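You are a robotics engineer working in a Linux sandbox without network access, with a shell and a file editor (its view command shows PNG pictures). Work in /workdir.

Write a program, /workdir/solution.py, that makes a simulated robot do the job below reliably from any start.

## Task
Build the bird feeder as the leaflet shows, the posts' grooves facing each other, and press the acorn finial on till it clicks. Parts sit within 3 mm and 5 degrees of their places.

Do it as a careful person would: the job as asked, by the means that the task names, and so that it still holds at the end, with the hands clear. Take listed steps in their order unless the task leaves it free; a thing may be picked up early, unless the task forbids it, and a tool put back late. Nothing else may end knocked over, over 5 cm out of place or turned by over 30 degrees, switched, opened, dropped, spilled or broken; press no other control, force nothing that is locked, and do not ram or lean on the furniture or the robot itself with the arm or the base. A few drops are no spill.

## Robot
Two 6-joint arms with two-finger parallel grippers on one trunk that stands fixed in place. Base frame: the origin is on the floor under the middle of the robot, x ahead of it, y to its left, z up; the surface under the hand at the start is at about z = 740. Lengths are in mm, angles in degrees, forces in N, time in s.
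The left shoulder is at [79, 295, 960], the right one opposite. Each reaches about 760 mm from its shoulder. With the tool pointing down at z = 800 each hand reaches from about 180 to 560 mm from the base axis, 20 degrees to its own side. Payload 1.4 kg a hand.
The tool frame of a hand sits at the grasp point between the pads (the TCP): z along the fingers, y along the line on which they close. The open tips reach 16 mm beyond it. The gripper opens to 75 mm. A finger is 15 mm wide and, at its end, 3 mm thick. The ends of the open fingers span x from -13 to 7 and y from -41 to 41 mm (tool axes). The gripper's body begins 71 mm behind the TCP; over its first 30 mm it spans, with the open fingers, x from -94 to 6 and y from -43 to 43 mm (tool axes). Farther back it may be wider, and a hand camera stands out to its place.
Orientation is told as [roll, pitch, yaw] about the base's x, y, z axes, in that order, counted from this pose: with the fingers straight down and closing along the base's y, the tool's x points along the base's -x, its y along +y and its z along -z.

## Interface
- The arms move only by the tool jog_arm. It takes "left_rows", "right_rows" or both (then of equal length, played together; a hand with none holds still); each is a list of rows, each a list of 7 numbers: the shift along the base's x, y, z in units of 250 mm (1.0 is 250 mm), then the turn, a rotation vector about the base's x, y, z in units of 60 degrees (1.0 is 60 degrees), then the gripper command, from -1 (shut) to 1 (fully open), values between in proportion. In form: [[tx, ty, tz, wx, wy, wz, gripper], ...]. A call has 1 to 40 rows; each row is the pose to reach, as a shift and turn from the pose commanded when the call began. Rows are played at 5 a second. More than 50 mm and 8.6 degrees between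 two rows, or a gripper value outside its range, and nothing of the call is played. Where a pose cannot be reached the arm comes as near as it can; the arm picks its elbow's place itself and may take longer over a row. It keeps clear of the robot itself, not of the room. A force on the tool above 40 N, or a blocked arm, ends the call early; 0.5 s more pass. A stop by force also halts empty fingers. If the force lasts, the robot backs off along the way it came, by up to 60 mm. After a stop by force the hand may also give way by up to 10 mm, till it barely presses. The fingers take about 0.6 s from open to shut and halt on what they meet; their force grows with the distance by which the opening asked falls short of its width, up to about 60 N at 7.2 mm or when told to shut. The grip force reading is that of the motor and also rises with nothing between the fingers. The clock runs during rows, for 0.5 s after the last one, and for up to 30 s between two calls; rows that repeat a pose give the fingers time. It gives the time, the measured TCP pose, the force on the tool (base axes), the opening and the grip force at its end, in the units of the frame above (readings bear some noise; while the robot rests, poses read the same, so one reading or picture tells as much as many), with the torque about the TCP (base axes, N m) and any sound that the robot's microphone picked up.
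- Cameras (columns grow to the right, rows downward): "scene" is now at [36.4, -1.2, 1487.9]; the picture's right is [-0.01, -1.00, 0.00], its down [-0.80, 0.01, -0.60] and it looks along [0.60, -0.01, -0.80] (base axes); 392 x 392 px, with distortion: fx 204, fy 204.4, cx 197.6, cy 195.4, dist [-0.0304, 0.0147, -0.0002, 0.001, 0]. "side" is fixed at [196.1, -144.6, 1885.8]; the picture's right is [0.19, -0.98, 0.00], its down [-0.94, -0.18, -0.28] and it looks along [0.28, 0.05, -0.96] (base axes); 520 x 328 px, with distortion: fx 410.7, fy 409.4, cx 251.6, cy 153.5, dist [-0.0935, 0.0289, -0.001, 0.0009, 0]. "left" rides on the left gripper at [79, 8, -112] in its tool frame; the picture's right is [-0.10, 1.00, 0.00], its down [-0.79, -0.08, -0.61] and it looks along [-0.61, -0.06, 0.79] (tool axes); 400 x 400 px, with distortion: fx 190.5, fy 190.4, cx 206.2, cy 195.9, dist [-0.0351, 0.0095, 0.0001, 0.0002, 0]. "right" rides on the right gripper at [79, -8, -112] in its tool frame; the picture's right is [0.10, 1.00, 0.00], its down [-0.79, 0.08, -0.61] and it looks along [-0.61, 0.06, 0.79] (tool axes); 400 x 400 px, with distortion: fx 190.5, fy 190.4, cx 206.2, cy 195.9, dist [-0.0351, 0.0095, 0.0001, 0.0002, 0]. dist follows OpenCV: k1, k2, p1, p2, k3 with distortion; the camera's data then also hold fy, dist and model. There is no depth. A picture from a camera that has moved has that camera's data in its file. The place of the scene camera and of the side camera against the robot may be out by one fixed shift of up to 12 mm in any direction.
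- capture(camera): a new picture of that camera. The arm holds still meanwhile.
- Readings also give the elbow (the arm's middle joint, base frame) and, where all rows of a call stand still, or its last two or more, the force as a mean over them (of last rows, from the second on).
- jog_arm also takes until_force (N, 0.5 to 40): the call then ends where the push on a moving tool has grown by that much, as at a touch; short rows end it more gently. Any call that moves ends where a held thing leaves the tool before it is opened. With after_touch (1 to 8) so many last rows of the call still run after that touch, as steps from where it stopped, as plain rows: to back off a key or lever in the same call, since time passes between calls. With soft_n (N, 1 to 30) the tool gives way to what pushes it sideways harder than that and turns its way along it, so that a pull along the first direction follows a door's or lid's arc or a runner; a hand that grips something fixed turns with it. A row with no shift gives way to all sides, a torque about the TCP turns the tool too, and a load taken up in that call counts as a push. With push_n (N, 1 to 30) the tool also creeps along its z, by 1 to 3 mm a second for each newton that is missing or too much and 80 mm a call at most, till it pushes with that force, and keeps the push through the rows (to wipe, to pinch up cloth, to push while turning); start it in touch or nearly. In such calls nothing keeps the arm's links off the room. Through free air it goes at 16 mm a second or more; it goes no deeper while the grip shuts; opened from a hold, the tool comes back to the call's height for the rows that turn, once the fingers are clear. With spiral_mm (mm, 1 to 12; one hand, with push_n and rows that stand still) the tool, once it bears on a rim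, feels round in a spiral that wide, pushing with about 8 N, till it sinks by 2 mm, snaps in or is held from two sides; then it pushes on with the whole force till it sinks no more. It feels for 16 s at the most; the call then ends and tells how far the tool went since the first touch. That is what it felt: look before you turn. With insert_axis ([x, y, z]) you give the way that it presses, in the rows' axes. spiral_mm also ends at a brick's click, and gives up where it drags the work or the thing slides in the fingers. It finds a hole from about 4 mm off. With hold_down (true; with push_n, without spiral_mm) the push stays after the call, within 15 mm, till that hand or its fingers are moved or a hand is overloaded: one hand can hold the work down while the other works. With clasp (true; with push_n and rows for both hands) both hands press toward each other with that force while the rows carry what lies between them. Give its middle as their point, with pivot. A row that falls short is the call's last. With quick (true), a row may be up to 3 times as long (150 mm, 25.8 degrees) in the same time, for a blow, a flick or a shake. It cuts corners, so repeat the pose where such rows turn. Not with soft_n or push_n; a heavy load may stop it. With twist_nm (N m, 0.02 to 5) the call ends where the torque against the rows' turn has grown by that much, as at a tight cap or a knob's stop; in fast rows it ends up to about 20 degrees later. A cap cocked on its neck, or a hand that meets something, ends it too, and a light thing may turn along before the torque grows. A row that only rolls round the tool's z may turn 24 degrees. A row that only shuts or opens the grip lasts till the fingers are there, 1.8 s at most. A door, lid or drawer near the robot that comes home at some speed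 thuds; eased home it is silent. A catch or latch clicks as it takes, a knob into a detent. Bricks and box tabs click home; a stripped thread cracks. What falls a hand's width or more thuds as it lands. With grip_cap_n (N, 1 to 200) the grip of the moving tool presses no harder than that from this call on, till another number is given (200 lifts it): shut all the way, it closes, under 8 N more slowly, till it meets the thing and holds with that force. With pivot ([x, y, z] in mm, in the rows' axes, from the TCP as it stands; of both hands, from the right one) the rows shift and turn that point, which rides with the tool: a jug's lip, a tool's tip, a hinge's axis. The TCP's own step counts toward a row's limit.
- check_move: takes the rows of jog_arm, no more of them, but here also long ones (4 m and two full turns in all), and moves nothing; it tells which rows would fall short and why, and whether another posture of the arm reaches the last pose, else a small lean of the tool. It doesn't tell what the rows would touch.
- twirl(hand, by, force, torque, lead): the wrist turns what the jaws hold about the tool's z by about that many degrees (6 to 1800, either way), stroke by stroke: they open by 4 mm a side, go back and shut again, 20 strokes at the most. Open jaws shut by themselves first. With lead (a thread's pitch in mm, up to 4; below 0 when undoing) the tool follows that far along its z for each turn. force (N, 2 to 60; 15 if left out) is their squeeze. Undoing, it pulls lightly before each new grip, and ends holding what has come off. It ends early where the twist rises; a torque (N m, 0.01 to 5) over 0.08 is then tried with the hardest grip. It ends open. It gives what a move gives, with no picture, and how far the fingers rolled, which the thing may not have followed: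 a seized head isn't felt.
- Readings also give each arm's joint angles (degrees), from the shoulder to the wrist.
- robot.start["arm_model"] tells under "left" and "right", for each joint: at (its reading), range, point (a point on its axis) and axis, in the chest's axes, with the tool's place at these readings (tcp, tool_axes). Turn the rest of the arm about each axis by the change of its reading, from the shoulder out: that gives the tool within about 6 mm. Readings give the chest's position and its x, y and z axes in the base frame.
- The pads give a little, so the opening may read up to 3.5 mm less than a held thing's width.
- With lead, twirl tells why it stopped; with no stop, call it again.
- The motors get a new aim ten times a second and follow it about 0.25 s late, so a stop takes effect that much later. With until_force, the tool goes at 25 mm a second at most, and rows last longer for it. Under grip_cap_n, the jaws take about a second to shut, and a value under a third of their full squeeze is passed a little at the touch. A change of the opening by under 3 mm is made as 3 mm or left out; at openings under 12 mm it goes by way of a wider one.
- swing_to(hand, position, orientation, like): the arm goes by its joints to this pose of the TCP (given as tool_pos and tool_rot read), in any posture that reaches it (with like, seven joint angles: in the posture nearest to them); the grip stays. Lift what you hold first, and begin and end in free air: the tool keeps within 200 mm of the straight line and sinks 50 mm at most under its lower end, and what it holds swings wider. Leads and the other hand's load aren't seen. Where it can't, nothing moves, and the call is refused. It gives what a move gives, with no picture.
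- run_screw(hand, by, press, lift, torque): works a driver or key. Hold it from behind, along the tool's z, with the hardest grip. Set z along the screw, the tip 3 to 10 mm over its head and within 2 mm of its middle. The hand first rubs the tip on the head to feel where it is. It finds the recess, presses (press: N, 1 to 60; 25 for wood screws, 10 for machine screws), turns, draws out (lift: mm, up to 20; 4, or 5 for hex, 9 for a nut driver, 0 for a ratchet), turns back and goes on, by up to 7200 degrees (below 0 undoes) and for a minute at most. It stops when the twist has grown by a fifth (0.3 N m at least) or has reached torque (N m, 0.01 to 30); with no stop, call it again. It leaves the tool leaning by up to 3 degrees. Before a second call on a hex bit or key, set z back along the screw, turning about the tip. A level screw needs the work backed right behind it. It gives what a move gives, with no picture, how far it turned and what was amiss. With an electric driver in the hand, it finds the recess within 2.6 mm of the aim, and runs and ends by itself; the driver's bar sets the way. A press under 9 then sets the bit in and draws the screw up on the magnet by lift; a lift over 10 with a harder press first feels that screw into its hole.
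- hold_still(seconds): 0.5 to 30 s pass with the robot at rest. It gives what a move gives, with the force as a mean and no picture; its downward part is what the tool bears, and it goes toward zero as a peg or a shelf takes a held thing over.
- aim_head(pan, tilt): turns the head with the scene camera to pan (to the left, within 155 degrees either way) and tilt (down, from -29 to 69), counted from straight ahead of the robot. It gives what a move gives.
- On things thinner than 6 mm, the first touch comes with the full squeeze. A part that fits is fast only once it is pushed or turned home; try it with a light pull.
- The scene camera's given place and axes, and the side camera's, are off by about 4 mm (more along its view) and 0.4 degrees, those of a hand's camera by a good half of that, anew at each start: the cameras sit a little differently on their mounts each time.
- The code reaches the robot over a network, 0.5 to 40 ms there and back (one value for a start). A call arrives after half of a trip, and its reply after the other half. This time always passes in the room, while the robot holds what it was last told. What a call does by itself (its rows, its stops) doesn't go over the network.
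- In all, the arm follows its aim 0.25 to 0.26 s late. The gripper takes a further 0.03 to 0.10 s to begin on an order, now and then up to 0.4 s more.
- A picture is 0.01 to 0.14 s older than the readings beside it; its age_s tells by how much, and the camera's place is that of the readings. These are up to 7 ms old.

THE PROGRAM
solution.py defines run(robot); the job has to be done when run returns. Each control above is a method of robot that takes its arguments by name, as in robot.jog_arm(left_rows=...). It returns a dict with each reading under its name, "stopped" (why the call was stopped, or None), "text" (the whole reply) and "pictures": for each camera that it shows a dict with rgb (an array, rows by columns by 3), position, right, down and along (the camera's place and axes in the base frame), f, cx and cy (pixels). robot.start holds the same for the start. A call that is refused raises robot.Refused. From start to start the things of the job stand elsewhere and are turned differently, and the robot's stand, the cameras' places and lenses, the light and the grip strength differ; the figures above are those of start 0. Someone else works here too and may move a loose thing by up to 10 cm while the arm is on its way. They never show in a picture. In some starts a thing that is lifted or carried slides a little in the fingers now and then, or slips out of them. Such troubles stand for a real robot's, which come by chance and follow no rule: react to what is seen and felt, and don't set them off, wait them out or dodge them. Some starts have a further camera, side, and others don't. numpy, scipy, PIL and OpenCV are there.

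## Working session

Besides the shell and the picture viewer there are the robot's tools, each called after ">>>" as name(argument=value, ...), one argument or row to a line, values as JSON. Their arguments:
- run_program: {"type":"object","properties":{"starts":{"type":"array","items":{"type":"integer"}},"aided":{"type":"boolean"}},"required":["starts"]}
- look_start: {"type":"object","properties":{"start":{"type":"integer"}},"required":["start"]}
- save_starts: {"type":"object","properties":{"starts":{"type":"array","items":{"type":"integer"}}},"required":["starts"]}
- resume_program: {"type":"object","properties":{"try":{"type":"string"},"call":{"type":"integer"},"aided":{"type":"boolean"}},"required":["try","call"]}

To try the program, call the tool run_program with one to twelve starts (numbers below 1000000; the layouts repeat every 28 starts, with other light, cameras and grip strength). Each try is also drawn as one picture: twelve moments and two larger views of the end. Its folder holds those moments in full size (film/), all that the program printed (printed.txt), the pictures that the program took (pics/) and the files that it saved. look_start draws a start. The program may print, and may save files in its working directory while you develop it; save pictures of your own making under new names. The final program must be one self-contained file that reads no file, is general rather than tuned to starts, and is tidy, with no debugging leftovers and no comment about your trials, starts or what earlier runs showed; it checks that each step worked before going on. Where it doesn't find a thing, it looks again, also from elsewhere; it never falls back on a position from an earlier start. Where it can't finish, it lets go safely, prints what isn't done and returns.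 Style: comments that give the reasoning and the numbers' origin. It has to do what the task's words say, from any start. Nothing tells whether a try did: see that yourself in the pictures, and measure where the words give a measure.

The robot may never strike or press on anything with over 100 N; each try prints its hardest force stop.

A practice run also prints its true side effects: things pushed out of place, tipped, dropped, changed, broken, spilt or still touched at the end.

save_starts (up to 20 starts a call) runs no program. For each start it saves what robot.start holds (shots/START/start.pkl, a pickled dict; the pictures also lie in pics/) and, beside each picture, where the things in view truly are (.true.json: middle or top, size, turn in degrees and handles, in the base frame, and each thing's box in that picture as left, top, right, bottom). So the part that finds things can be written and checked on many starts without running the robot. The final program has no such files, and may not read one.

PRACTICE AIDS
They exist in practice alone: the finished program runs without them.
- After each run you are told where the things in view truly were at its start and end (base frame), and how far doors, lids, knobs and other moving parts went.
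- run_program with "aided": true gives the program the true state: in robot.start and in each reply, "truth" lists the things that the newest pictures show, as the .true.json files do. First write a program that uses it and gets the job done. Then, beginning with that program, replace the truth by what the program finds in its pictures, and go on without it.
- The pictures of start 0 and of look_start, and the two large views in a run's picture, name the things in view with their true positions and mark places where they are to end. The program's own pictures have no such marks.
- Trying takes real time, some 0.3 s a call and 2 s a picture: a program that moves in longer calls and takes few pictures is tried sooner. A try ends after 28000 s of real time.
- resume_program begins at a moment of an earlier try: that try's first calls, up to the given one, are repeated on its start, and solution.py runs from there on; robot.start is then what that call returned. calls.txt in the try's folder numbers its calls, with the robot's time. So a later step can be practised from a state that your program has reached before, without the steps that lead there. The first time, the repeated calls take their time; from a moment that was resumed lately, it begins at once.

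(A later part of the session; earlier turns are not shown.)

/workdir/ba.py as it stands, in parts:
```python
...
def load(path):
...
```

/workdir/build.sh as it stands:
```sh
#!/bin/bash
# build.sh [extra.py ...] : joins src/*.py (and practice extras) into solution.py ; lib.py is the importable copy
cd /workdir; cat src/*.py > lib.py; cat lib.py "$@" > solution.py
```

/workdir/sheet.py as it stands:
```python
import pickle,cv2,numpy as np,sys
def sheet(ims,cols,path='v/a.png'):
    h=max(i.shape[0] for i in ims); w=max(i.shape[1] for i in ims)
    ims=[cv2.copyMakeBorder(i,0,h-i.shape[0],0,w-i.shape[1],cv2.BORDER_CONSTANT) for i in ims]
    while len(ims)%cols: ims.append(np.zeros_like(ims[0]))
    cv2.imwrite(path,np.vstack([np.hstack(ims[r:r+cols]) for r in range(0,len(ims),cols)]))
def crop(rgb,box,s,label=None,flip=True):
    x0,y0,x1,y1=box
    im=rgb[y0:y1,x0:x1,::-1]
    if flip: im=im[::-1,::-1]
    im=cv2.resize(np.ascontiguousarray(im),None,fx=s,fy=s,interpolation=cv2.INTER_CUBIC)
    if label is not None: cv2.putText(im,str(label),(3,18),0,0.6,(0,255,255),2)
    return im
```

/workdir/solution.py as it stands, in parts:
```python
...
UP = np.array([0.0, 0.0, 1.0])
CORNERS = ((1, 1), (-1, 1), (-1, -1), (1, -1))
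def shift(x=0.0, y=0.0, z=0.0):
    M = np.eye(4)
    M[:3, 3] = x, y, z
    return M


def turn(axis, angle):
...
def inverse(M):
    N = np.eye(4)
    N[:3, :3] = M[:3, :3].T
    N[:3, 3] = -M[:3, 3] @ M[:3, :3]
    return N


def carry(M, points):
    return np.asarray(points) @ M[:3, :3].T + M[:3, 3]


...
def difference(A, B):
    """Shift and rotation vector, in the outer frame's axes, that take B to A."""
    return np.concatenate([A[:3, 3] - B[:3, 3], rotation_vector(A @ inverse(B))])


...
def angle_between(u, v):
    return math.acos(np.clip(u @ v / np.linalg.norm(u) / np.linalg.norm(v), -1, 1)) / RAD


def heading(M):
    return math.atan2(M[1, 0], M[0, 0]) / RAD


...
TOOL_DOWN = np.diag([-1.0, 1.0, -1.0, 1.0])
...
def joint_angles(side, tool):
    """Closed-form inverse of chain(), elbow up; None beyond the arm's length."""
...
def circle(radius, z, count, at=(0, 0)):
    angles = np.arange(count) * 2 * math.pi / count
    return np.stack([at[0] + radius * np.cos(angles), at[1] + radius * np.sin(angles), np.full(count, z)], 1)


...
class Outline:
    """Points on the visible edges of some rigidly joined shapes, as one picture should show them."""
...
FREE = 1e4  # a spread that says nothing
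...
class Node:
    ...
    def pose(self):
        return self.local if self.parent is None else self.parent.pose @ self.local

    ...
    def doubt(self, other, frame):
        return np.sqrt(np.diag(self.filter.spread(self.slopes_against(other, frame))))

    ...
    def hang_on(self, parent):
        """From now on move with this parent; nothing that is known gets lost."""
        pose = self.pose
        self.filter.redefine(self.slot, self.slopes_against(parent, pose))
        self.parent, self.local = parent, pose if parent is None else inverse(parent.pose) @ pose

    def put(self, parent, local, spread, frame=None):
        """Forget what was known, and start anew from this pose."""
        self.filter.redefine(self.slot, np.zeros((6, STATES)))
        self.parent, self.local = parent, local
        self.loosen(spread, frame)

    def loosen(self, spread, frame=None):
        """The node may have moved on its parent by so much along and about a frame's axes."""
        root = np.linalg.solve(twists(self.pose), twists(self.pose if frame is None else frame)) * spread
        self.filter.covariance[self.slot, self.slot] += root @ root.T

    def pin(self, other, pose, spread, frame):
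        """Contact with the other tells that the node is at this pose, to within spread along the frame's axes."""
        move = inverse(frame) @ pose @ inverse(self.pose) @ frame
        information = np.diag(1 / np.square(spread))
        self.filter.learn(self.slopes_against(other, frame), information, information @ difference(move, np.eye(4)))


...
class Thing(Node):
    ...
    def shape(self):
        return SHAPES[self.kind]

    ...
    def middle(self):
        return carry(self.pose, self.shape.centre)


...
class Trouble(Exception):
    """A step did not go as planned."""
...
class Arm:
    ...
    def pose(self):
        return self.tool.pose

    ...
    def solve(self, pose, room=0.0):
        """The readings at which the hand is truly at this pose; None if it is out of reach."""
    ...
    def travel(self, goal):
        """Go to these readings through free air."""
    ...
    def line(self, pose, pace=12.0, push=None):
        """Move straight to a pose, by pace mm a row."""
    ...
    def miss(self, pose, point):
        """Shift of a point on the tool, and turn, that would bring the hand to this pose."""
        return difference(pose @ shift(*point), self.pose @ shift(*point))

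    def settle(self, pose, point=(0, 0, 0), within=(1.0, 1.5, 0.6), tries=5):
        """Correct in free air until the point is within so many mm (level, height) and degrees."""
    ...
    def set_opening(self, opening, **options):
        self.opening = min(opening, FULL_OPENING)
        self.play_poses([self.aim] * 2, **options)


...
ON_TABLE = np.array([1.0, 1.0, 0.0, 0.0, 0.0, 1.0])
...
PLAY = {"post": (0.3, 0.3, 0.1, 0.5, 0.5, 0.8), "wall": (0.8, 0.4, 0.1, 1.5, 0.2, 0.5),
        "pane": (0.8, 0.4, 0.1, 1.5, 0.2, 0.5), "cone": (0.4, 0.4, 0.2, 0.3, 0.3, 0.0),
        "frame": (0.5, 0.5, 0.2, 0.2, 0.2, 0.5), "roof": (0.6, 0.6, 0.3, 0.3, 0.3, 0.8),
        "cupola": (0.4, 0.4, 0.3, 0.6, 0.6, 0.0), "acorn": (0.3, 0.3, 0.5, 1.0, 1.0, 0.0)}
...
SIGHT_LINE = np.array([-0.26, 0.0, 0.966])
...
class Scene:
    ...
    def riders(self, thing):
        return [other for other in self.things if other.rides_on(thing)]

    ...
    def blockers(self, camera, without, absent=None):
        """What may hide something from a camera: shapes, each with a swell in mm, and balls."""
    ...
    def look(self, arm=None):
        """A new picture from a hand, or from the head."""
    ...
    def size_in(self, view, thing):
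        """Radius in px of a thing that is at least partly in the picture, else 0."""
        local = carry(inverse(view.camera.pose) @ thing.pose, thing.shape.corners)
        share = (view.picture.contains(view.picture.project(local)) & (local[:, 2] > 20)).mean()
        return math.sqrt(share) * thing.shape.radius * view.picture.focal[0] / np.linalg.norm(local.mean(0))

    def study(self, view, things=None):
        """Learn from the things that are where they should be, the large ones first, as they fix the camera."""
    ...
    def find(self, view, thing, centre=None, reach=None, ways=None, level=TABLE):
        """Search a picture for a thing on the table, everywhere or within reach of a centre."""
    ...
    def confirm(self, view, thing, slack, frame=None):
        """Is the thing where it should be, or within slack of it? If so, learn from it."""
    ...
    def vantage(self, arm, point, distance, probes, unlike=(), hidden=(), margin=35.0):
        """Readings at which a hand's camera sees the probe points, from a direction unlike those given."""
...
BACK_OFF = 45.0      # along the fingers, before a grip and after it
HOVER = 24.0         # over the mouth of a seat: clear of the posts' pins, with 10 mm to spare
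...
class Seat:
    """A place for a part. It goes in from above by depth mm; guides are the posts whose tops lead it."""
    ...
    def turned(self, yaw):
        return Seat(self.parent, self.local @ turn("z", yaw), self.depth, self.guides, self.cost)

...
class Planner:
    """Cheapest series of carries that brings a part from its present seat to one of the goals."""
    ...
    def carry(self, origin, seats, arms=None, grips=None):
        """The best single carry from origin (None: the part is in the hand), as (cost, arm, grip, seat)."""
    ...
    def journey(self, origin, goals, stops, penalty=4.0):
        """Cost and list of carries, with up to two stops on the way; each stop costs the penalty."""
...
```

```bash
cd /workdir && cat > src/80_skills.py <<'E'


# ---------------------------------------------------------------------------
# Skills: survey the table, pick a part up, seat it, let it go.
# ---------------------------------------------------------------------------

SLIDE = (2.5, 0.2, 2.5, 0.4, 4.0, 0.4)   # how a part may have slid between the pads, in the tool's axes


class Worker:
    def __init__(self, robot):
        self.robot, self.scene = robot, Scene(robot)

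    def other(self, arm):
        return self.scene.arms[arm is self.scene.left]

    def park(self, arm):
        """Beside the table, where the arm hides nothing from the head."""
        read = joint_angles(arm.side, shift(200, 510 * arm.side, 990) @ turn("z", 55 * arm.side) @ TOOL_DOWN)
        if np.abs(read - arm.read).max() > 6:
            arm.travel(read)

    def survey(self):
        scene = self.scene
        for arm in scene.arms:
            self.park(arm)
        view = scene.look()
        for thing in scene.loose:
            scene.find(view, thing)
        # Large things first and from high up: the hands are not yet where they seem to be.
        for arm, things in ((scene.right, (scene.frame, scene.base)), (scene.left, (scene.panel_rack, scene.base))):
            for thing in things:
                self.inspect(arm, thing, 330, margin=60)
            self.park(arm)

    def inspect(self, arm, thing, distance=220, unlike=(), margin=35.0):
        scene = self.scene
        group = [thing, *scene.riders(thing)]
        read = scene.vantage(arm, thing.middle, distance, carry(thing.pose, thing.shape.corners), unlike, group, margin)
        if read is None:
            return None
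        arm.travel(read)
        return scene.study(scene.look(arm))

    def pick(self, arm, part, grip, depth):
        scene = self.scene
        arm.opening = grip.opening
        arm.travel(arm.solve(part.pose @ grip.pose @ shift(z=-BACK_OFF)))
        for back in (18, 0):
            view = scene.study(scene.look(arm))
            if not scene.confirm(view, part, ON_TABLE * 6, shift(*part.middle)):
                raise Trouble(f"the {part.kind} is not where it was")
            arm.line(part.pose @ grip.pose @ shift(z=-back))
            arm.settle(part.pose @ grip.pose @ shift(z=-back), grip.point, (1.2, 1.2, 1.0))
        arm.set_opening(0)
        if abs(arm.gap + 1.5 - grip.width) > 3.5:
            raise Trouble(f"the fingers missed the {part.kind}")
        pads = arm.pose @ shift(*grip.point)
        arm.load = part
        part.hang_on(arm.tool)
        part.loosen((0.4, 2.0, 0.4, 2.0, 0.7, 2.0), pads)
        part.pin(arm.tool, arm.pose @ inverse(grip.pose), (FREE, 0.3, FREE, 0.6, FREE, 0.6), pads)
        arm.line(shift(z=depth + HOVER) @ arm.pose, 8)

    def watch(self, arm, part, grip, seat):
        scene = self.scene
        view = scene.study(scene.look(arm))
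        held = scene.confirm(view, part, SLIDE, arm.pose @ shift(*grip.point))
        return view

    def seat(self, arm, part, grip, seat):
        def tool(height):
            return shift(z=height) @ seat.pose @ inverse(part.local)

        def height():
            return carry(inverse(seat.pose), part.pose[:3, 3])[2]

        arm.travel(arm.solve(tool(seat.depth + HOVER)))
        self.watch(arm, part, grip, seat)
        for attempt in range(8):
            foot = part.local[:3, 3]
            arm.line(tool(seat.depth + 4))
            if attempt % 3 == 0:
                arm.settle(tool(seat.depth + 4), foot, (1.5, 1.5, 0.8))
                self.watch(arm, part, grip, seat)
            arm.settle(tool(seat.depth + 3), foot, (0.6, 1.5, 0.5))
            arm.line(tool(seat.depth - 5), 3)
            if height() < seat.depth - 3:
                break
        else:
            raise Trouble(f"the {part.kind} does not go in")
        arm.line(tool(0), 6, (-5 * UP, part.pose[:3, 3]))
        self.watch(arm, part, grip, seat)
        arm.line(arm.pose)
        arm.set_opening(grip.opening)
        arm.load = None
        part.put(seat.parent, seat.local, PLAY[part.kind])
        arm.line(arm.pose @ shift(z=-BACK_OFF))
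        view = self.scene.study(self.scene.look(arm))
        self.scene.confirm(view, part, (2, 2, 5, 3, 3, 3))
E
cat > dbg.py <<'E'


# ===== practice harness (never in the final program) =====
import pickle, time, sys, traceback
np.set_printoptions(precision=1, suppress=True, linewidth=200)
LOG = []
class Tap:
    def __init__(s, robot):
        s.robot, s.start, s.Refused, s.calls, s.t, s.npic, s.last = robot, robot.start, robot.Refused, 0, 0.0, 0, robot.start
    def __getattr__(s, name):
        if name.startswith('__') or name == 'robot': raise AttributeError(name)
        def call(**k):
            r = getattr(s.robot, name)(**k); s.calls += 1; s.npic += name == 'capture'
            if 't' in r: s.t = r['t']; s.last = r
            LOG.append((name, k, r))
            notes = [x for x in r['text'].split('\n') if any(w in x.lower() for w in ('sound', 'click', 'thud', 'reach', 'slid', 'left the', 'heard', 'spiral'))]
            if r.get('stopped') or notes: say('   !!', r.get('stopped'), notes)
            return r
        return call
    def __getstate__(s): return {}
TAP = None
OUT = open('log.txt', 'w')
def say(*a): print('%4d %6.1f' % (TAP.calls, TAP.t), *a, file=OUT, flush=True)
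def wrap(cls, name, before=None, after=None):
    f = getattr(cls, name)
    def g(*a, **k):
        if before: before(*a, **k)
        r = f(*a, **k)
        if after: after(r, *a, **k)
        return r
    setattr(cls, name, g)
CTX = {}
def rel():
    if 'seat' not in CTX: return ''
    arm, part, grip, seat = CTX['seat']
    d = difference(part.pose, seat.pose)
    return 'rel %s %s F %s gap %.1f' % (d[:3], d[3:], arm.force, arm.gap)
wrap(Arm, 'line', after=lambda r, arm, pose, *a, **k: say('  line', arm.name[0], 'miss', arm.miss(pose, (0, 0, 0))[:3], rel(), '' if r else 'STOPPED'))
wrap(Arm, 'travel', after=lambda r, arm, goal: say(' travel', arm.name[0], arm.pose[:3, 3], 'q', arm.read, 'err', goal - arm.read, 'droop', arm.droop))
wrap(Arm, 'set_opening', after=lambda r, arm, o, **k: say('  grip', o, 'gap', arm.gap, rel()))
SHOTS = []
def _shot(view, sc):
    pts = []
    for t in sc.things:
        if t.found and sc.size_in(view, t) > 9:
            o = Outline(view.picture, view.camera.pose, [(t.shape, t.pose)], *sc.blockers(view.camera, [t]), spacing=4)
            if o.length: pts.append((o.pixels.astype(np.float32), t in view.seen))
    return pts
def _study(r, sc, view, *a, **k):
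    say('  pic %d' % view.n, ' '.join('%s:%d/%.2f/%.0f' % (t.kind[:5], s.length, s.edge_share, s.surprise) for t, s in view.seen.items() if s.length > 150 or t.parent is not None and isinstance(t.parent, Node) and not isinstance(t.parent, Thing)), rel())
    SHOTS[view.n][2] = _shot(view, sc)
wrap(Scene, 'study', after=_study)
def _look(view, sc, arm=None):
    view.n = len(SHOTS); SHOTS.append([TAP.calls, list(LOG[-1][2]['pictures'].items())[0], []])
wrap(Scene, 'look', after=_look)
def _confirm(r, sc, view, thing, *a, **k):
    s = view.seen.get(thing)
    d = ''
    if 'seat' in CTX: d = 'doubt %s' % CTX['seat'][1].doubt(CTX['seat'][3].parent, shift(*CTX['seat'][1].pose[:3, 3])).round(2).tolist()
    say('  confirm', thing.kind, r, '%d/%.2f/%.2f/%.0f' % (s.length, s.edge_share, s.colour_share, s.surprise) if s else '', rel(), d)
    SHOTS[view.n][2] = _shot(view, sc)
wrap(Scene, 'confirm', after=_confirm)
wrap(Scene, 'find', after=lambda r, sc, view, t, *a, **k: (say('  find', t.kind, r, '%.2f' % t.merit, t.middle, '%.0f' % heading(t.pose)), SHOTS[view.n].__setitem__(2, _shot(view, sc))))
wrap(Worker, 'pick', before=lambda w, arm, part, grip, *a, **k: say('PICK', part.kind, arm.name, 'tilt %.0f' % angle_between(grip.pose[:3, 2], -UP), part.middle))
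wrap(Worker, 'seat', before=lambda w, *a, **k: (CTX.__setitem__('seat', a[:4]), say('SEAT', a[1].kind, a[3].pose[:3, 3])), after=lambda *a, **k: CTX.clear())
def checkpoint(obj, name):
    pickle.dump((TAP.calls, obj), open('ck_%s.pkl' % name, 'wb')); say('CHECKPOINT', name)
def restore(path):
    calls, w = pickle.load(open(path, 'rb')); TAP.calls = calls
    w.robot = w.scene.robot = TAP
    for a in w.scene.arms: a.robot = TAP
    return w
def run(robot):
    global TAP
    TAP = Tap(robot); t0 = time.time(); c0 = time.process_time()
    try: practice(TAP)
    except Exception: traceback.print_exc(file=OUT); print(traceback.format_exc()[-400:])
    finally:
        print('calls', TAP.calls, 'pics', TAP.npic, 'sim %.0f real %.0f cpu %.0f' % (TAP.t, time.time() - t0, time.process_time() - c0)); OUT.flush()
        pickle.dump(SHOTS, open('shots.pkl', 'wb'))
        pickle.dump([(n, k, {a: b for a, b in r.items() if a != 'pictures'}) for n, k, r in LOG], open('calls.pkl', 'wb'))
E
cat > prog.py <<'E'
def practice(robot):
    w = Worker(robot); sc = w.scene; base = sc.base
    w.survey(); checkpoint(w, 'survey')
    def all_(seat, step): return [seat.turned(a) for a in range(0, 360, step)]
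    def do(part, goals, stops=(), depth=0):
        c, legs = Planner(sc, part).journey(Seat(None, part.pose, depth), goals, stops)
        for _, arm, grip, seat in legs:
            w.park(w.other(arm)); w.pick(arm, part, grip, depth); w.seat(arm, part, grip, seat); depth = seat.depth
    do(sc.cone, all_(Seat(base, shift(z=24), 12), 20)); checkpoint(w, 'cone')
    w.park(sc.right)
    v = w.inspect(sc.left, sc.post_rack); w.inspect(sc.left, sc.post_rack, unlike=[sc.left.pose[:3, :3] @ SIGHT_LINE])
    say([(p.grooves, round(heading(p.pose))) for p in sc.posts])
    socks = [Seat(base, shift(50 * a, 50 * b, 8) @ turn('z', 180 + 90 * k), 16) for k, (a, b) in enumerate(CORNERS)]
    free = sorted(socks, key=lambda s: -np.hypot(*(s.pose[:2, 3] - (60, 200))))
    for p in sorted(sc.posts, key=lambda p: p.middle[1])[:2]:
        do(p, [free[0]], [t for s in free for t in all_(s, 90)], 16); free.pop(0)
E
cat > show.py <<'E'
"""show.py RUN n n n ... [-s scale] [-b x0,y0,x1,y1] [-r]: sheet of the program's pictures with the fitted edges"""
import sys,pickle,glob,cv2,numpy as np
from sheet import sheet
a=sys.argv[1:]; run=glob.glob('runs/%s*'%a.pop(0))[0]; s=1.5; box=(60,20,340,260); raw=False; cols=None
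def opt(f):
    if f in a: i=a.index(f); v=a[i+1]; del a[i:i+2]; return v
s=float(opt('-s') or s); b=opt('-b'); box=tuple(map(int,b.split(','))) if b else box; cols=opt('-c')
if '-r' in a: a.remove('-r'); raw=True
S=pickle.load(open(run+'/shots.pkl','rb')); ims=[]
ns=[n for x in a for n in (range(int(x.split('-')[0]),int(x.split('-')[1])+1) if '-' in x else [int(x)])]
for n in ns:
    if n>=len(S): break
    call,(cam,p),pts=S[n]
    im=cv2.resize(np.ascontiguousarray(p['rgb'][...,::-1]),None,fx=s,fy=s,interpolation=cv2.INTER_CUBIC)
    for P,seen in ([] if raw else pts):
        for q in ((P+.5)*s-.5).round().astype(int): cv2.circle(im,tuple(q),0 if s<2.5 else 1,(0,255,255) if seen else (255,0,255),-1)
    bx=box if cam!='scene' or b else (60,70,340,310)
    im=im[int(bx[1]*s):int(bx[3]*s),int(bx[0]*s):int(bx[2]*s)]
    if cam!='scene': im=np.ascontiguousarray(im[::-1,::-1])
    cv2.putText(im,'%d %s c%d'%(n,cam[0],call),(3,14),0,0.5,(0,255,0),1); ims.append(im)
sheet(ims,int(cols or max(1,min(len(ims),1700//ims[0].shape[1]))))
E
./build.sh dbg.py prog.py
```

```text
(no output)
```

>>> run_program(
  starts=[0],
  aided=true,
)

```text
start 0: the program ran to its end; ended at 38 s after 13 calls; force stops 0; side effects: none; picture: runs/008_start0/film.png
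truly, at the start (base frame, mm): feeder base middle [483.0, -33.0, 758.0], turned -1.0 degrees; seed cone middle [563.0, -239.0, 758.0], turned -150.0 degrees; grooved post middle [652.0, 326.0, 813.0], turned -88.0 degrees; grooved post middle [654.0, 266.0, 813.0], turned -88.0 degrees; grooved post middle [656.0, 206.0, 813.0], turned -88.0 degrees; grooved post middle [658.0, 146.0, 813.0], turned -88.0 degrees; port wall middle [366.0, 320.0, 797.0], turned 5.0 degrees; window pane middle [377.0, 200.0, 797.0], turned 5.0 degrees; port wall middle [372.0, 260.0, 797.0], turned 5.0 degrees; window pane middle [383.0, 141.0, 797.0], turned 5.0 degrees; top frame middle [487.0, -485.0, 746.0], turned -113.0 degrees; feeder roof middle [709.0, -407.0, 787.0], turned 60.0 degrees; round cupola roof middle [420.0, -267.0, 749.0], turned -95.0 degrees; acorn finial middle [623.0, -171.0, 752.0], turned -22.0 degrees; panel rack middle [374.0, 230.0, 754.0], turned -85.0 degrees; post rack middle [655.0, 236.0, 753.0], turned -88.0 degrees
truly, at the end (base frame, mm): feeder base middle [483.0, -33.0, 758.0], turned -1.0 degrees; seed cone middle [563.0, -239.0, 758.0], turned -150.0 degrees; grooved post middle [652.0, 326.0, 813.0], turned -88.0 degrees; grooved post middle [654.0, 266.0, 813.0], turned -88.0 degrees; grooved post middle [656.0, 206.0, 813.0], turned -88.0 degrees; grooved post middle [658.0, 146.0, 813.0], turned -88.0 degrees; port wall middle [366.0, 320.0, 797.0], turned 5.0 degrees; window pane middle [377.0, 200.0, 797.0], turned 5.0 degrees; port wall middle [372.0, 260.0, 797.0], turned 5.0 degrees; window pane middle [383.0, 141.0, 797.0], turned 5.0 degrees; top frame middle [487.0, -485.0, 746.0], turned -113.0 degrees; feeder roof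 middle [709.0, -407.0, 787.0], turned 60.0 degrees; round cupola roof middle [420.0, -267.0, 749.0], turned -95.0 degrees; acorn finial middle [623.0, -171.0, 752.0], turned -22.0 degrees; panel rack middle [374.0, 230.0, 754.0], turned -85.0 degrees
, in practice
    w.survey(); checkpoint(w, 'survey')
                ~~~~~~~~~~^^^^^^^^^^^^^
  File "solution.py", line 1685, in checkpoint
    pickle.dump((TAP.calls, obj), open('ck_%s.pkl' % name, 'wb')); say('CHECKPOINT', name)
    ~~~~~~~~~~~^^^^^^^^^^^^^^^^^^^^^^^^^^^^^^^^^^^^^^^^^^^^^^^^^^
_pickle.PicklingError: Can't pickle <class '<run_path>.Worker'>: import of module '<run_path>' failed

calls 13 pics 5 sim 38 real 31 cpu 6
```

```bash
cd /workdir && cat runs/008_start0/log.txt | head -30; python - <<'E'
p='dbg.py'; s=open(p).read()
s=s.replace('''def checkpoint(obj, name):
''','''import types
_m = types.ModuleType('solmod'); sys.modules['solmod'] = _m
for _k, _v in list(globals().items()):
    if isinstance(_v, type) and _v.__module__ == __name__: _v.__module__ = 'solmod'; setattr(_m, _k, _v)
def checkpoint(obj, name):
''')
open(p,'w').write(s)
E
./build.sh dbg.py prog.py
```

```text
   1    3.4  travel l [198.7 507.5 990.2] q [56.   4.8 97.3 78.1  0.  -1.1] err [ 0.1  0.4 -0.5 -0.2 -0.   0. ] droop [ 0.   0.2 -0.4 -0.1 -0.   0. ]
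   2    6.1  travel r [ 199.3 -509.   990.5] q [-56.3   4.6  97.3  77.7   0.2   1.1] err [ 0.2  0.6 -0.5  0.3 -0.2  0. ] droop [ 0.1  0.4 -0.4  0.2 -0.1  0. ]
   3    6.1   find leaflet True 0.69 [855.8 -48.7 872.5] 0
   3    6.1   find base True 1.11 [481.1 -24.9 758. ] -2
   3    6.1   find panel rack True 0.91 [375.5 239.5 754. ] -85
   3    6.1   find post rack True 0.82 [654.2 242.2 753. ] 92
   3    6.1   find roof True 1.21 [ 703.1 -397.8  787. ] 59
   3    6.1   find frame True 0.99 [ 483.7 -475.2  746. ] 67
   3    6.1   find cupola True 1.21 [ 417.  -258.3  749. ] 0
   3    6.1   find cone True 0.87 [ 558.2 -230.2  758. ] -0
   3    6.1   find acorn True 0.89 [ 618.6 -163.   751.5] -23
   4   14.1  travel r [ 375.2 -466.   916.1] q [-31.4   6.2 114.2  34.8  14.9  27.9] err [-0.1 -1.2  0.4 -0.6  0.3  0.1] droop [ 0.1 -0.6 -0.1 -0.3  0.1  0. ]
   5   14.1   pic 1 frame:535/0.96/2 roof:372/0.73/1 cupol:226/0.97/1 base:241/0.87/1 
   6   18.2  travel r [ 455.  -126.2  936.3] q [17.3 28.2 80.5 58.5 26.4 59.5] err [-0.4  0.2  0.3  0.1 -0.1 -0. ] droop [-0.3 -0.6  0.1 -0.2  0.1  0. ]
   7   18.2   pic 2 base:1457/0.93/3 panel:171/0.93/2 
   8   25.5  travel r [ 193.6 -509.   991.4] q [-56.4   4.6  96.9  77.8  -0.1   1.3] err [ 0.3  0.7 -0.1  0.1  0.1 -0.2] droop [-0.  -0.   0.  -0.2  0.1 -0. ]
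   9   29.5  travel l [288.8 305.8 934.1] q [  9.9 -22.6 134.3  47.2 -22.3 -45.8] err [ 0.2  0.2  0.5  0.1 -0.3 -0.2] droop [ 0.2  0.3  0.1 -0.  -0.3 -0.2]
  10   29.5   pic 3 panel:293/0.96/4 base:369/0.83/1 post :288/0.92/2 frame:166/0.85/2 wall:268/0.86/5 wall:241/0.83/9 pane:160/0.66/1 post:356/0.55/1 post:325/0.51/1 
  11   32.6  travel l [393.2  41.  929.6] q [-37.2  22.1  92.8  40.7  -0.4  -1.7] err [-0.1 -0.4 -0.4 -0.1  0.5  0.1] droop [ 0.2  0.1 -0.3 -0.1  0.1 -0.1]
  12   32.6   pic 4 base:1415/0.88/4 post :235/0.97/0 roof:219/0.69/1 frame:275/0.90/0 pane:151/0.79/3 post:479/0.81/1 
  13   37.5  travel l [195.1 533.4 989.6] q [56.3  5.1 96.8 77.9  0.4 -0.7] err [-0.2  0.1 -0.  -0.  -0.4 -0.4] droop [ 0.1  0.1 -0.3 -0.1 -0.2 -0.5]
Traceback (most recent call last):
  File "solution.py", line 1694, in run
    try: practice(TAP)
         ~~~~~~~~^^^^^
  File "solution.py", line 1702, in practice
    w.survey(); checkpoint(w, 'survey')
                ~~~~~~~~~~^^^^^^^^^^^^^
  File "solution.py", line 1685, in checkpoint
    pickle.dump((TAP.calls, obj), open('ck_%s.pkl' % name, 'wb')); say('CHECKPOINT', name)
```

>>> run_program(
  starts=[0],
)

```text
start 0: the program ran to its end; ended at 172 s after 130 calls; force stops 0; side effects: feeder post3 is still touched; picture: runs/009_start0/film.png
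truly, at the start (base frame, mm): feeder base middle [483.0, -33.0, 758.0], turned -1.0 degrees; seed cone middle [563.0, -239.0, 758.0], turned -150.0 degrees; grooved post middle [652.0, 326.0, 813.0], turned -88.0 degrees; grooved post middle [654.0, 266.0, 813.0], turned -88.0 degrees; grooved post middle [656.0, 206.0, 813.0], turned -88.0 degrees; grooved post middle [658.0, 146.0, 813.0], turned -88.0 degrees; port wall middle [366.0, 320.0, 797.0], turned 5.0 degrees; window pane middle [377.0, 200.0, 797.0], turned 5.0 degrees; port wall middle [372.0, 260.0, 797.0], turned 5.0 degrees; window pane middle [383.0, 141.0, 797.0], turned 5.0 degrees; top frame middle [487.0, -485.0, 746.0], turned -113.0 degrees; feeder roof middle [709.0, -407.0, 787.0], turned 60.0 degrees; round cupola roof middle [420.0, -267.0, 749.0], turned -95.0 degrees; acorn finial middle [623.0, -171.0, 752.0], turned -22.0 degrees; panel rack middle [374.0, 230.0, 754.0], turned -85.0 degrees; post rack middle [655.0, 236.0, 753.0], turned -88.0 degrees
truly, at the end (base frame, mm): feeder base middle [483.0, -33.0, 758.0], turned -1.0 degrees; seed cone middle [483.0, -33.0, 782.0], turned -114.0 degrees; grooved post middle [652.0, 326.0, 813.0], turned -88.0 degrees; grooved post middle [654.0, 266.0, 813.0], turned -88.0 degrees; grooved post middle [656.0, 206.0, 813.0], turned -88.0 degrees; grooved post middle [436.0, -84.0, 828.0], turned 179.0 degrees; port wall middle [366.0, 320.0, 797.0], turned 5.0 degrees; window pane middle [377.0, 200.0, 797.0], turned 5.0 degrees; port wall middle [372.0, 260.0, 797.0], turned 5.0 degrees; window pane middle [383.0, 141.0, 797.0], turned 5.0 degrees; top frame middle [487.0, -485.0, 746.0], turned -113.0 degrees; feeder roof middle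 [709.0, -407.0, 787.0], turned 60.0 degrees; round cupola roof middle [420.0, -267.0, 749.0], turned -95.0 degrees; acorn finial middle [623.0, -171.0, 752.0], turned -22.0 degrees; panel rack middle [374.0, 230.0, 754.0], turned -85.0 degrees; post rack middle [655.0, 236.0, 753.0], turned -88.0 degrees
 1711, in do
    w.park(w.other(arm)); w.pick(arm, part, grip, depth); w.seat(arm, part, grip, seat); depth = seat.depth
                                                          ~~~~~~^^^^^^^^^^^^^^^^^^^^^^^
  File "solution.py", line 1646, in g
    r = f(*a, **k)
  File "solution.py", line 1609, in seat
    raise Trouble(f"the {part.kind} does not go in")
solmod.Trouble: the post does not go in

calls 130 pics 19 sim 172 real 185 cpu 9
```

```bash
cd /workdir && sed -n '20,200p' runs/009_start0/log.txt | cut -c1-190 | head -135; python show.py 009 5-18
```

```text
  12   32.6   pic 4 base:1413/0.90/5 roof:291/0.71/0 
  13   37.5  travel l [197.5 535.3 992.9] q [56.3  5.1 96.1 78.1 -0.  -1.2] err [-0.1  0.1  0.7 -0.1  0.   0. ] droop [-0.1  0.2 -0.1  0.   0.  -0.1]
  13   37.5 CHECKPOINT survey
  13   37.5 PICK cone right tilt 20 [ 561.8 -232.6  758. ]
  14   41.8  travel r [ 542.7 -230.4  799.2] q [ 7.4 49.9 75.1 38.1 -1.9 -5.2] err [-0.4 -0.9  0.9 -0.5  0.2  0.1] droop [-0.2 -0.3  0.6 -0.5  0.  -0. ]
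  15   41.8   pic 5 roof:578/0.80/0 base:616/0.99/2 cone:225/0.99/3 
  15   41.8   confirm cone True 225/0.99/0.76/3  
  16   43.1   line r miss [-0.   2.   0.8]  
  17   44.0   line r miss [-0.5  0.3  0.6]  
  18   44.0   pic 6 roof:551/0.84/1 cone:258/0.95/2 base:406/0.94/1 
  18   44.0   confirm cone True 258/0.95/0.73/2  
  19   45.2   line r miss [ 1.6  0.5 -0.7]  
  20   46.1   line r miss [ 2.4  0.2 -0.1]  
  21   47.0   line r miss [-0.7  1.6 -0.7]  
  22   48.0   line r miss [-1.8 -1.  -0.2]  
  23   48.9   line r miss [0.2 1.2 0.1]  
  24   50.5   grip 0 gap 46.0 
  25   52.0   line r miss [2.1 0.2 2.6]  
  25   52.0 SEAT cone [483.2 -26.9 764. ]
  26   55.0  travel r [475.8 -29.2 820.3] q [31.6 49.4 70.5 43.3  2.7  6.2] err [-0.2  0.2 -0.2 -0.2 -0.1  0.1] droop [-0.2 -0.1 -0.1  0.  -0.1 -0.1]
  27   55.0   pic 7 base:1978/0.85/7 panel:244/1.00/1 cone:214/0.73/8 rel [-2.4 -1.  34.8] [-0.6 -0.3  0.2] F [ 1.7  1.1 -0.8] gap 46.0
  27   55.0   confirm cone True 214/0.73/0.76/8 rel [-2.4 -1.  34.8] [-0.6 -0.3  0.2] F [ 1.7  1.1 -0.8] gap 46.0 doubt [0.21, 0.21, 0.21, 0.46, 0.38, 0.61]
  28   56.3   line r miss [-1.   1.1 -0.2] rel [ 0.9 -1.2 16.2] [-0.1  0.3 -0.3] F [-0.3  0.2 -0.2] gap 46.0 
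  29   56.3   pic 8 base:2097/0.69/11 panel:238/0.92/3 cone:208/0.83/0 rel [-0.9 -0.5 17.3] [ 0.   0.2 -0.1] F [-0.3  0.2 -0.2] gap 46.0
  29   56.3   confirm cone True 208/0.83/0.77/0 rel [-0.9 -0.5 17.3] [ 0.   0.2 -0.1] F [-0.3  0.2 -0.2] gap 46.0 doubt [0.17, 0.18, 0.17, 0.36, 0.29, 0.58]
  30   57.4   line r miss [0.5 0.3 1.6] rel [-0.5 -0.4 13.4] [-0.2  0.2  0. ] F [ 0.   0.  -0.4] gap 46.0 
  31   58.3   line r miss [0.7 0.2 1.4] rel [-0.8 -0.2 13.6] [ 0.1  0.4 -0.2] F [-1.1 -0.9 -0.5] gap 46.0 
  32   59.2   line r miss [-0.6  0.9  0.8] rel [ 0.7 -0.9 14.2] [-0.2 -0.1  0.1] F [-0.5  0.1 -1.7] gap 46.0 
  33   60.1   line r miss [-0.2  0.5  0.7] rel [ 0.2 -0.5 14.3] [-0.   0.1 -0.2] F [ 0.8  0.1 -0.5] gap 46.0 
  34   61.4   line r miss [-0.2 -0.7 -3.1] rel [ 0.2  0.8 10.1] [ 0.2 -0.2  0.2] F [0.6 0.3 0.9] gap 46.0 
  35   62.3   line r miss [0.3 1.7 0.5] rel [-0.4 -1.8 15.5] [-0.2  0.1 -0.2] F [ 1.3  1.8 -0.4] gap 46.0 
  36   63.2   line r miss [-0.7 -0.4 -0.4] rel [ 0.7  0.5 15.4] [ 0.2 -0.3  0.1] F [-1.7 -0.3  0.3] gap 46.0 
  37   64.2   line r miss [ 0.2  1.7 -0.6] rel [-0.3 -1.8 15.6] [-0.2  0.2 -0.1] F [ 0.9 -0.4  0.1] gap 46.0 
  38   65.1   line r miss [-0.4 -0.5 -0.3] rel [ 0.4  0.5 15.3] [-0.  -0.2  0. ] F [-0.7  0.6  0.3] gap 46.0 
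  39   66.0   line r miss [-0.1  0.8 -1.2] rel [ 0.  -0.9 16.2] [-0.   0.1 -0. ] F [ 0.9  0.1 -0.1] gap 46.0 
  40   66.9   line r miss [-1.5 -1.5 -0.1] rel [ 1.6  1.6 15.1] [ 0.3 -0.5  0. ] F [0.  0.1 1.1] gap 46.0 
  41   68.2   line r miss [-1.3  1.1 -2.1] rel [ 1.4 -1.   9.2] [ 0.2 -0.2 -0.3] F [0.8 0.8 1. ] gap 46.0 
  42   69.2   line r miss [2.2 0.9 2.8] rel [-2.4 -1.1 13.2] [-0.4  0.6  0. ] F [-0.5 -0.3 -0.1] gap 46.0 
  43   70.1   line r miss [0.7 1.5 1.3] rel [-0.8 -1.5 13.6] [-0.1  0.4 -0.2] F [ 1.4  0.7 -0.2] gap 46.0 
  44   71.0   line r miss [ 0.5 -0.1  0.2] rel [-0.5  0.1 14.8] [-0.2  0.   0.3] F [ 2.5  0.6 -1. ] gap 46.0 
  45   72.3   line r miss [-0.9  0.7 -0.2] rel [ 0.9 -0.7  7.2] [-0.1  0.2 -0.4] F [0.3 0.3 0.1] gap 46.0 
  46   74.0   line r miss [ 0.6 -0.   0.5] rel [-0.7  0.1 -0.5] [0.1 0.1 0.1] F [ 0.9 -0.2  7.3] gap 46.0 
  47   74.0   pic 9 base:2072/0.89/5 panel:168/1.00/0 cone:139/0.88/1 rel [ 0.1  0.2 -0.2] [ 0.1 -0.3  0.1] F [ 0.9 -0.2  7.3] gap 46.0
  47   74.0   confirm cone True 139/0.88/0.93/1 rel [ 0.1  0.2 -0.2] [ 0.1 -0.3  0.1] F [ 0.9 -0.2  7.3] gap 46.0 doubt [0.16, 0.15, 0.15, 0.3, 0.25, 0.58]
  48   75.1   line r miss [-1.5  0.2 -1. ] rel [ 1.7 -0.   0.8] [ 0.2 -0.4  0.1] F [ 0.3 -0.2 -1. ] gap 46.0 
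  49   76.2   grip 66.0 gap 66.0 rel [1.6 0.3 0.7] [ 0.2 -0.4  0.1] F [ 0.  -1.5 -0.2] gap 66.0
  50   77.7   line r miss [-0.9 -0.8 -0.8] rel [0. 0. 0.] [0. 0. 0.] F [ 1.4  0.5 -0.6] gap 66.0 
  51   77.7   pic 10 base:2113/0.75/14 panel:246/1.00/1 cone:162/0.96/1 pane:167/0.66/0 rel [-0.3 -0.3  0. ] [ 0.1 -0.1 -0. ] F [ 1.4  0.5 -0.6] gap 66.0
  51   77.7   confirm cone True 162/0.96/0.85/1 rel [-0.3 -0.3  0. ] [ 0.1 -0.1 -0. ] F [ 1.4  0.5 -0.6] gap 66.0 doubt [0.17, 0.16, 0.17, 0.25, 0.25, 0.0]
  51   77.7 CHECKPOINT cone
  52   83.6  travel r [ 193.5 -511.3  991.5] q [-56.3   5.   96.6  78.1  -0.1   0.8] err [ 0.2  0.2  0.3 -0.2  0.1  0.3] droop [ 0.  -0.2  0.2 -0.3  0.   0.2]
  53   88.1  travel l [585.9 232.4 888.6] q [-8.8 46.2 62.7 44.8  5.3  8.8] err [ 0.1 -0.1 -0.4  0.3  0.3  0.1] droop [ 0.   0.2 -0.4  0.3  0.3 -0.1]
  54   88.1   pic 11 post :369/0.96/4 base:164/0.88/1 post:452/0.76/4 post:467/0.74/2 post:166/0.95/0 
  55   92.3  travel l [548.4 414.6 851.7] q [ 25.1  54.3  64.8  56.7 -57.5 -78.5] err [-0.  -0.5  0.2 -0.5 -0.5  0. ] droop [ 0.  -0.1 -0.4 -0.1 -0.2 -0.1]
  56   92.3   pic 12 post :200/0.85/8 base:479/0.78/1 panel:274/0.75/3 roof:206/0.67/0 post:233/0.92/1 post:354/0.51/0 wall:225/0.80/1 
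  56   92.3 [(array([ 0. ,  0. , -0.5, -5.6]), -88), (array([0., 0., 0., 0.]), 92), (array([  0.5,   0. ,  -6. , -11.8]), -88), (array([ 1.2,  0. , -0.6, -9. ]), -88)]
  56   92.3 PICK post left tilt 45 [661.4 150.  813.4]
  57   98.3  travel l [630.5 148.3 882.8] q [-18.3  50.4  64.2  25.2  15.2  16.1] err [-0.1 -0.1  0.7  0.4  0.3  0. ] droop [-0.  -0.1  0.3  0.2  0.1 -0.1]
  58   98.3   pic 13 post :483/0.99/2 post:374/0.93/3 post:673/0.57/2 post:687/0.90/2 post:229/0.96/1 
  58   98.3   confirm post True 426/0.95/0.94/0  
  59   99.9   line l miss [ 1.3 -0.9  1.6]  
  60  100.8   line l miss [ 0.6  1.  -0.3]  
  61  100.8   pic 14 post :515/0.98/2 post:404/0.88/4 post:729/0.71/0 post:770/0.86/1 
  61  100.8   confirm post True 404/0.88/0.78/4  
  62  102.1   line l miss [ 1.5 -2.2  1.7]  
  63  103.0   line l miss [1.6 1.1 1.2]  
  64  104.0   line l miss [ 1.  -2.   1.4]  
  65  104.9   line l miss [-1.   1.2 -0.9]  
  66  105.8   line l miss [ 1.2 -2.   2.7]  
  67  106.7   line l miss [-2.2  1.4 -3.2]  
  68  107.8   grip 0 gap 23.2 
  69  109.8   line l miss [ 3.7 -0.7 10.5]  
  69  109.8 SEAT post [433.3 -76.1 748. ]
  70  115.7  travel l [431.  -75.  883.8] q [-37.8  45.2  70.5  37.9 -33.3 -43.1] err [ 0.3 -0.1 -0.4 -0.1 -0.6  0.4] droop [ 0.2 -0.3  0.4 -0.5 -0.3  0.3]
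  71  115.7   pic 15 base:888/0.81/16 roof:486/0.76/2 post:469/0.83/3 frame:242/0.93/3 rel [ 0.7  3.6 33.8] [ 1.  -0.3  0.1] F [ 0.3 -1.2 -0.3] gap 23.2
  71  115.7   confirm post True 469/0.83/0.89/3 rel [ 0.7  3.6 33.8] [ 1.  -0.3  0.1] F [ 0.3 -1.2 -0.3] gap 23.2 doubt [0.16, 0.29, 0.21, 0.31, 0.1, 0.49]
  72  117.1   line l miss [-0.2 -1.4  0.9] rel [-0.5  1.8 19.1] [0.2 0.4 0.4] F [-0.5 -1.4  0.9] gap 23.2 
  73  118.0   line l miss [ 0.3  0.2 -0.2] rel [-0.5 -0.4 20.2] [-0.2  0.2  0. ] F [ 0.5 -1.1 -1.4] gap 23.2 
  74  118.0   pic 16 base:804/0.80/8 roof:485/0.77/0 frame:223/0.90/0 post:463/0.76/0 rel [ 2.6 -0.6 18.6] [-0.   0.1 -0. ] F [ 0.5 -1.1 -1.4] gap 23.2
  74  118.0   confirm post True 453/0.83/0.91/0 rel [ 2.4 -1.6 18.6] [-0.7  0.2 -0.2] F [ 0.5 -1.1 -1.4] gap 23.2 doubt [0.16, 0.4, 0.17, 0.49, 0.1, 0.49]
  75  119.1   line l miss [-0.1 -1.1  0.2] rel [-0.2  0.9 18.8] [-0.1  0.2  0.3] F [ 0.9 -0.4 -0.7] gap 23.2 
  76  120.0   line l miss [ 0.1 -0.7 -0.7] rel [-0.6  0.9 19.7] [ 0.1  0.3 -0. ] F [-1.7  0.8 -1. ] gap 23.2 
  77  121.0   line l miss [-1.1  0.5 -1. ] rel [ 1.6 -1.  20. ] [-0.3 -0.3  0. ] F [ 1.6 -0.7  1.1] gap 23.2 
  78  121.9   line l miss [-0.7  0.2 -0.4] rel [ 0.9 -0.3 19.4] [-0.1 -0.1  0. ] F [-1.3  0.  -1. ] gap 23.2 
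  79  122.8   line l miss [-0.  -0.5  0.4] rel [-0.   0.5 18.6] [-0.  0. -0.] F [ 1.5 -1.   0.2] gap 23.2 
  80  124.1   line l miss [-0.2  0.5 -5.8] rel [ 0.5 -0.9 16.8] [-0.2 -0.2 -0. ] F [-0.7  1.   3.7] gap 23.2 
  81  125.0   line l miss [ 1.6 -1.5  2.5] rel [-2.4  2.  17.5] [0.3 0.5 0. ] F [-1.2 -0.1 -0.9] gap 23.2 
  82  126.0   line l miss [-0.2 -0.2  0.6] rel [ 0.1 -0.1 18.4] [-0.2  0.1 -0. ] F [-0.6  0.4  0.2] gap 23.2 
  83  127.3   line l miss [-0.7  1.3 -5.9] rel [ 1.3 -2.1 16.9] [-0.5 -0.3 -0. ] F [-0.5  0.9  4. ] gap 23.2 
  84  128.2   line l miss [ 0.8 -1.2  0.6] rel [-1.5  1.5 19.4] [0.2 0.5 0. ] F [ 0.2  1.1 -0.8] gap 23.2 
  85  129.1   line l miss [ 1.1  0.2 -0.1] rel [-1.1 -0.1 19.1] [ 0.1  0.  -0.1] F [ 0.1 -0.4 -0.4] gap 23.2 
  86  130.0   line l miss [-1.1 -1.3  0.3] rel [ 0.9  1.6 18.7] [0.2 0.2 0.2] F [-2.6  1.1 -1.2] gap 23.2 
  87  130.9   line l miss [0.6 1.3 0.8] rel [-0.3 -1.7 18.2] [-0.2 -0.1 -0.1] F [ 1.2 -0.3  0.7] gap 23.2 
  88  131.8   line l miss [ 0.1 -0.8  0.2] rel [-0.3  1.2 18.8] [0.2 0.1 0.1] F [-1.  -0.3 -0.4] gap 23.2 
  89  132.8   line l miss [ 0.4  0.5 -0. ] rel [-0.5 -0.3 19. ] [0.1 0.  0. ] F [ 0.  -0.2 -0.1] gap 23.2 
  90  134.1   line l miss [-0.8  0.8 -6.4] rel [ 1.5 -1.4 17.4] [-0.4 -0.4 -0.1] F [0.1 0.4 2.8] gap 23.2 
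  91  135.0   line l miss [0.7 0.1 1.6] rel [-0.8  0.  18.4] [0.1 0.  0.1] F [-0.1  0.3 -1.2] gap 23.2 
  92  135.9   line l miss [-0.1 -0.2  1.5] rel [ 0.1 -0.1 18.5] [-0.2  0.  -0.2] F [ 1.  -1.   0.1] gap 23.2 
  93  136.8   line l miss [1.8 0.3 0.8] rel [-2.3  0.  19.2] [0.2 0.3 0.1] F [ 0.  -0.5 -0.9] gap 23.2 
  94  137.7   line l miss [-0.9 -0.9  0.4] rel [ 1.   1.1 19.6] [ 0.1 -0.1 -0.1] F [ 0.   0.3 -0.4] gap 23.2 
  95  137.7   pic 17 base:805/0.80/4 roof:483/0.76/1 frame:208/0.89/1 post:453/0.86/0 rel [ 2.8  0.7 17.7] [ 0.2 -0.2 -0.2] F [ 0.   0.3 -0.4] gap 23.2
  95  137.7   confirm post True 453/0.86/0.92/0 rel [ 2.8  0.7 17.7] [ 0.2 -0.2 -0.2] F [ 0.   0.3 -0.4] gap 23.2 doubt [0.12, 0.32, 0.17, 0.35, 0.08, 0.43]
  96  139.0   line l miss [ 1.1  1.1 -0.2] rel [-0.7 -1.3 19.2] [-0.1 -0.3 -0.1] F [0.1 0.  0.1] gap 23.2 
  97  139.9   line l miss [-0.4 -1.7 -0.8] rel [ 0.2  2.1 19.8] [0.3 0.1 0. ] F [-1.2  1.5  0. ] gap 23.2 
  98  140.8   line l miss [ 0.4  0.  -1.7] rel [-0.4  0.1 20.7] [ 0. -0.  0.] F [-0.3  0.7  0.8] gap 23.2 
  99  141.7   line l miss [-3.2  0.7 -2.1] rel [ 4.1 -1.4 21.1] [-0.4 -0.6  0.1] F [-0.5 -0.3 -0.4] gap 23.2 
 100  142.6   line l miss [ 1.9 -0.4  0.5] rel [-2.4  0.6 18.5] [ 0.1  0.3 -0. ] F [ 0.8 -0.5 -0.4] gap 23.2 
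 101  143.9   line l miss [-2.5  0.2 -5.8] rel [ 3.2 -0.9 16.8] [-0.4 -0.4  0.2] F [-0.2  1.1  1.7] gap 23.2 
 102  144.9   line l miss [-0.2  0.9  0.6] rel [ 0.3 -1.1 19.4] [-0.1 -0.1  0. ] F [ 0.6 -0.3 -1.1] gap 23.2 
 103  145.8   line l miss [-1.1 -1.1 -0.1] rel [ 0.9  1.2 19.1] [0.1 0.1 0.2] F [-0.6 -0.6 -0.6] gap 23.2 
 104  146.7   line l miss [-0.1  1.3 -0.9] rel [ 0.4 -1.6 19.9] [-0.1 -0.1 -0. ] F [ 0.5 -0.4 -1.1] gap 23.2 
 105  147.6   line l miss [-0.6 -0.7  0.5] rel [ 0.5  0.8 18.5] [0.1 0.  0.1] F [ 0.7 -0.4 -0.5] gap 23.2 
 106  148.5   line l miss [ 1.5  1.9 -0.1] rel [-1.5 -2.1 19.1] [-0.1  0.  -0.3] F [-0.4 -0.5 -0.3] gap 23.2 
 107  149.4   line l miss [-0.4 -0.4  0.2] rel [ 0.3  0.5 18.8] [0.  0.  0.2] F [ 0.9 -0.6  0.4] gap 23.2 
 108  150.8   line l miss [-2.2  0.9 -6.2] rel [ 2.9 -2.  17.2] [-0.6 -0.4 -0. ] F [-0.3  0.9  1.5] gap 23.2 
 109  151.7   line l miss [0.7 0.6 0.3] rel [-1.  -0.4 19.7] [ 0.1  0.2 -0.1] F [-1.5  0.  -1. ] gap 23.2 
 110  152.6   line l miss [-2.3 -0.5 -1. ] rel [ 2.7  0.2 20. ] [-0.2 -0.2  0.2] F [ 0.8 -1.7 -0.3] gap 23.2 
 111  153.5   line l miss [ 1.3 -0.1  1. ] rel [-1.5 -0.1 18. ] [-0.1  0.1  0.1] F [ 0.1  0.2 -0.6] gap 23.2 
 112  154.5   line l miss [-0.9  0.1 -1.7] rel [ 1.2  0.1 20.7] [ 0.1 -0.2 -0.1] F [ 0.6 -0.2 -0.5] gap 23.2 
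 113  155.4   line l miss [-0.   0.8 -0.1] rel [ 0.5 -1.  19.1] [-0.1 -0.3 -0.1] F [ 0.5 -0.2 -0.7] gap 23.2 
 114  156.4   line l miss [ 0.2 -1.6  0.4] rel [-0.8  1.9 18.6] [ 0.2  0.4 -0. ] F [-0.8  0.4 -0.7] gap 23.2 
 115  157.7   line l miss [-1.2  3.1 -6.7] rel [ 2.  -4.2 17.7] [-0.6 -0.5  0.1] F [0.3 1.  2.4] gap 23.2 
 116  158.6   line l miss [-1.1  1.3  1.8] rel [ 1.4 -2.1 18.2] [-0.4 -0.2  0.1] F [-0.3 -0.3 -0.8] gap 23.2 
 117  159.5   line l miss [-0.5  1.6  0.2] rel [ 0.8 -2.  19.8] [-0.2 -0.2 -0.1] F [ 0.3  0.4 -0.6] gap 23.2 
 118  160.4   line l miss [ 0.1 -0.3  1.7] rel [-0.1  0.5 18.3] [0.1 0.  0.2] F [ 1.7 -1.   0.2] gap 23.2 
 119  161.3   line l miss [0.6 0.2 1.2] rel [-0.8  0.  18.8] [ 0.1  0.1 -0.1] F [-0.3 -0.3 -1.1] gap 23.2 
 120  161.3   pic 18 base:783/0.78/17 roof:480/0.76/1 frame:196/0.92/0 post:454/0.87/0 cone:157/0.96/0 rel [ 2.7  1.5 16.6] [0.4 0.1 0. ] F [-0.3 -0.3 -1.1] gap 23.2
 120  161.3   confirm post True 454/0.87/0.91/0 rel [ 2.7  1.5 16.6] [0.4 0.1 0. ] F [-0.3 -0.3 -1.1] gap 23.2 doubt [0.11, 0.27, 0.16, 0.28, 0.07, 0.39]
 121  162.5   line l miss [2.  0.2 1.2] rel [-2.7  0.2 17.8] [ 0.2  0.4 -0.3] F [ 0.8 -0.6 -0.1] gap 23.2 
 122  163.4   line l miss [-1.4  0.   0.2] rel [ 1.3 -0.2 18.8] [-0.1  0.   0.3] F [ 1.1 -1.   0.2] gap 23.2 
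 123  164.3   line l miss [ 1.3  0.7 -0.5] rel [-1.1 -0.9 19.5] [-0.1 -0.1 -0.2] F [ 0.7 -0.8 -0.1] gap 23.2 
 124  165.2   line l miss [-1.4 -0.1 -2.1] rel [ 1.8 -0.3 21.1] [-0.2 -0.2 -0. ] F [-1.5  1.1  0.1] gap 23.2 
 125  166.1   line l miss [0.3 1.8 0. ] rel [-0.1 -2.  19. ] [-0.1 -0.1 -0.2] F [-0.7  0.1  0.7] gap 23.2 
 126  167.5   line l miss [-2.5  0.9 -5.8] rel [ 3.1 -1.6 16.8] [-0.4 -0.3  0.2] F [-0.8 -0.7  1.9] gap 23.2 
 127  168.5   line l miss [-1.1 -0.1 -0.7] rel [ 1.3  0.5 20.8] [ 0.2 -0.1 -0.2] F [-0.3  1.1 -0.8] gap 23.2 
```

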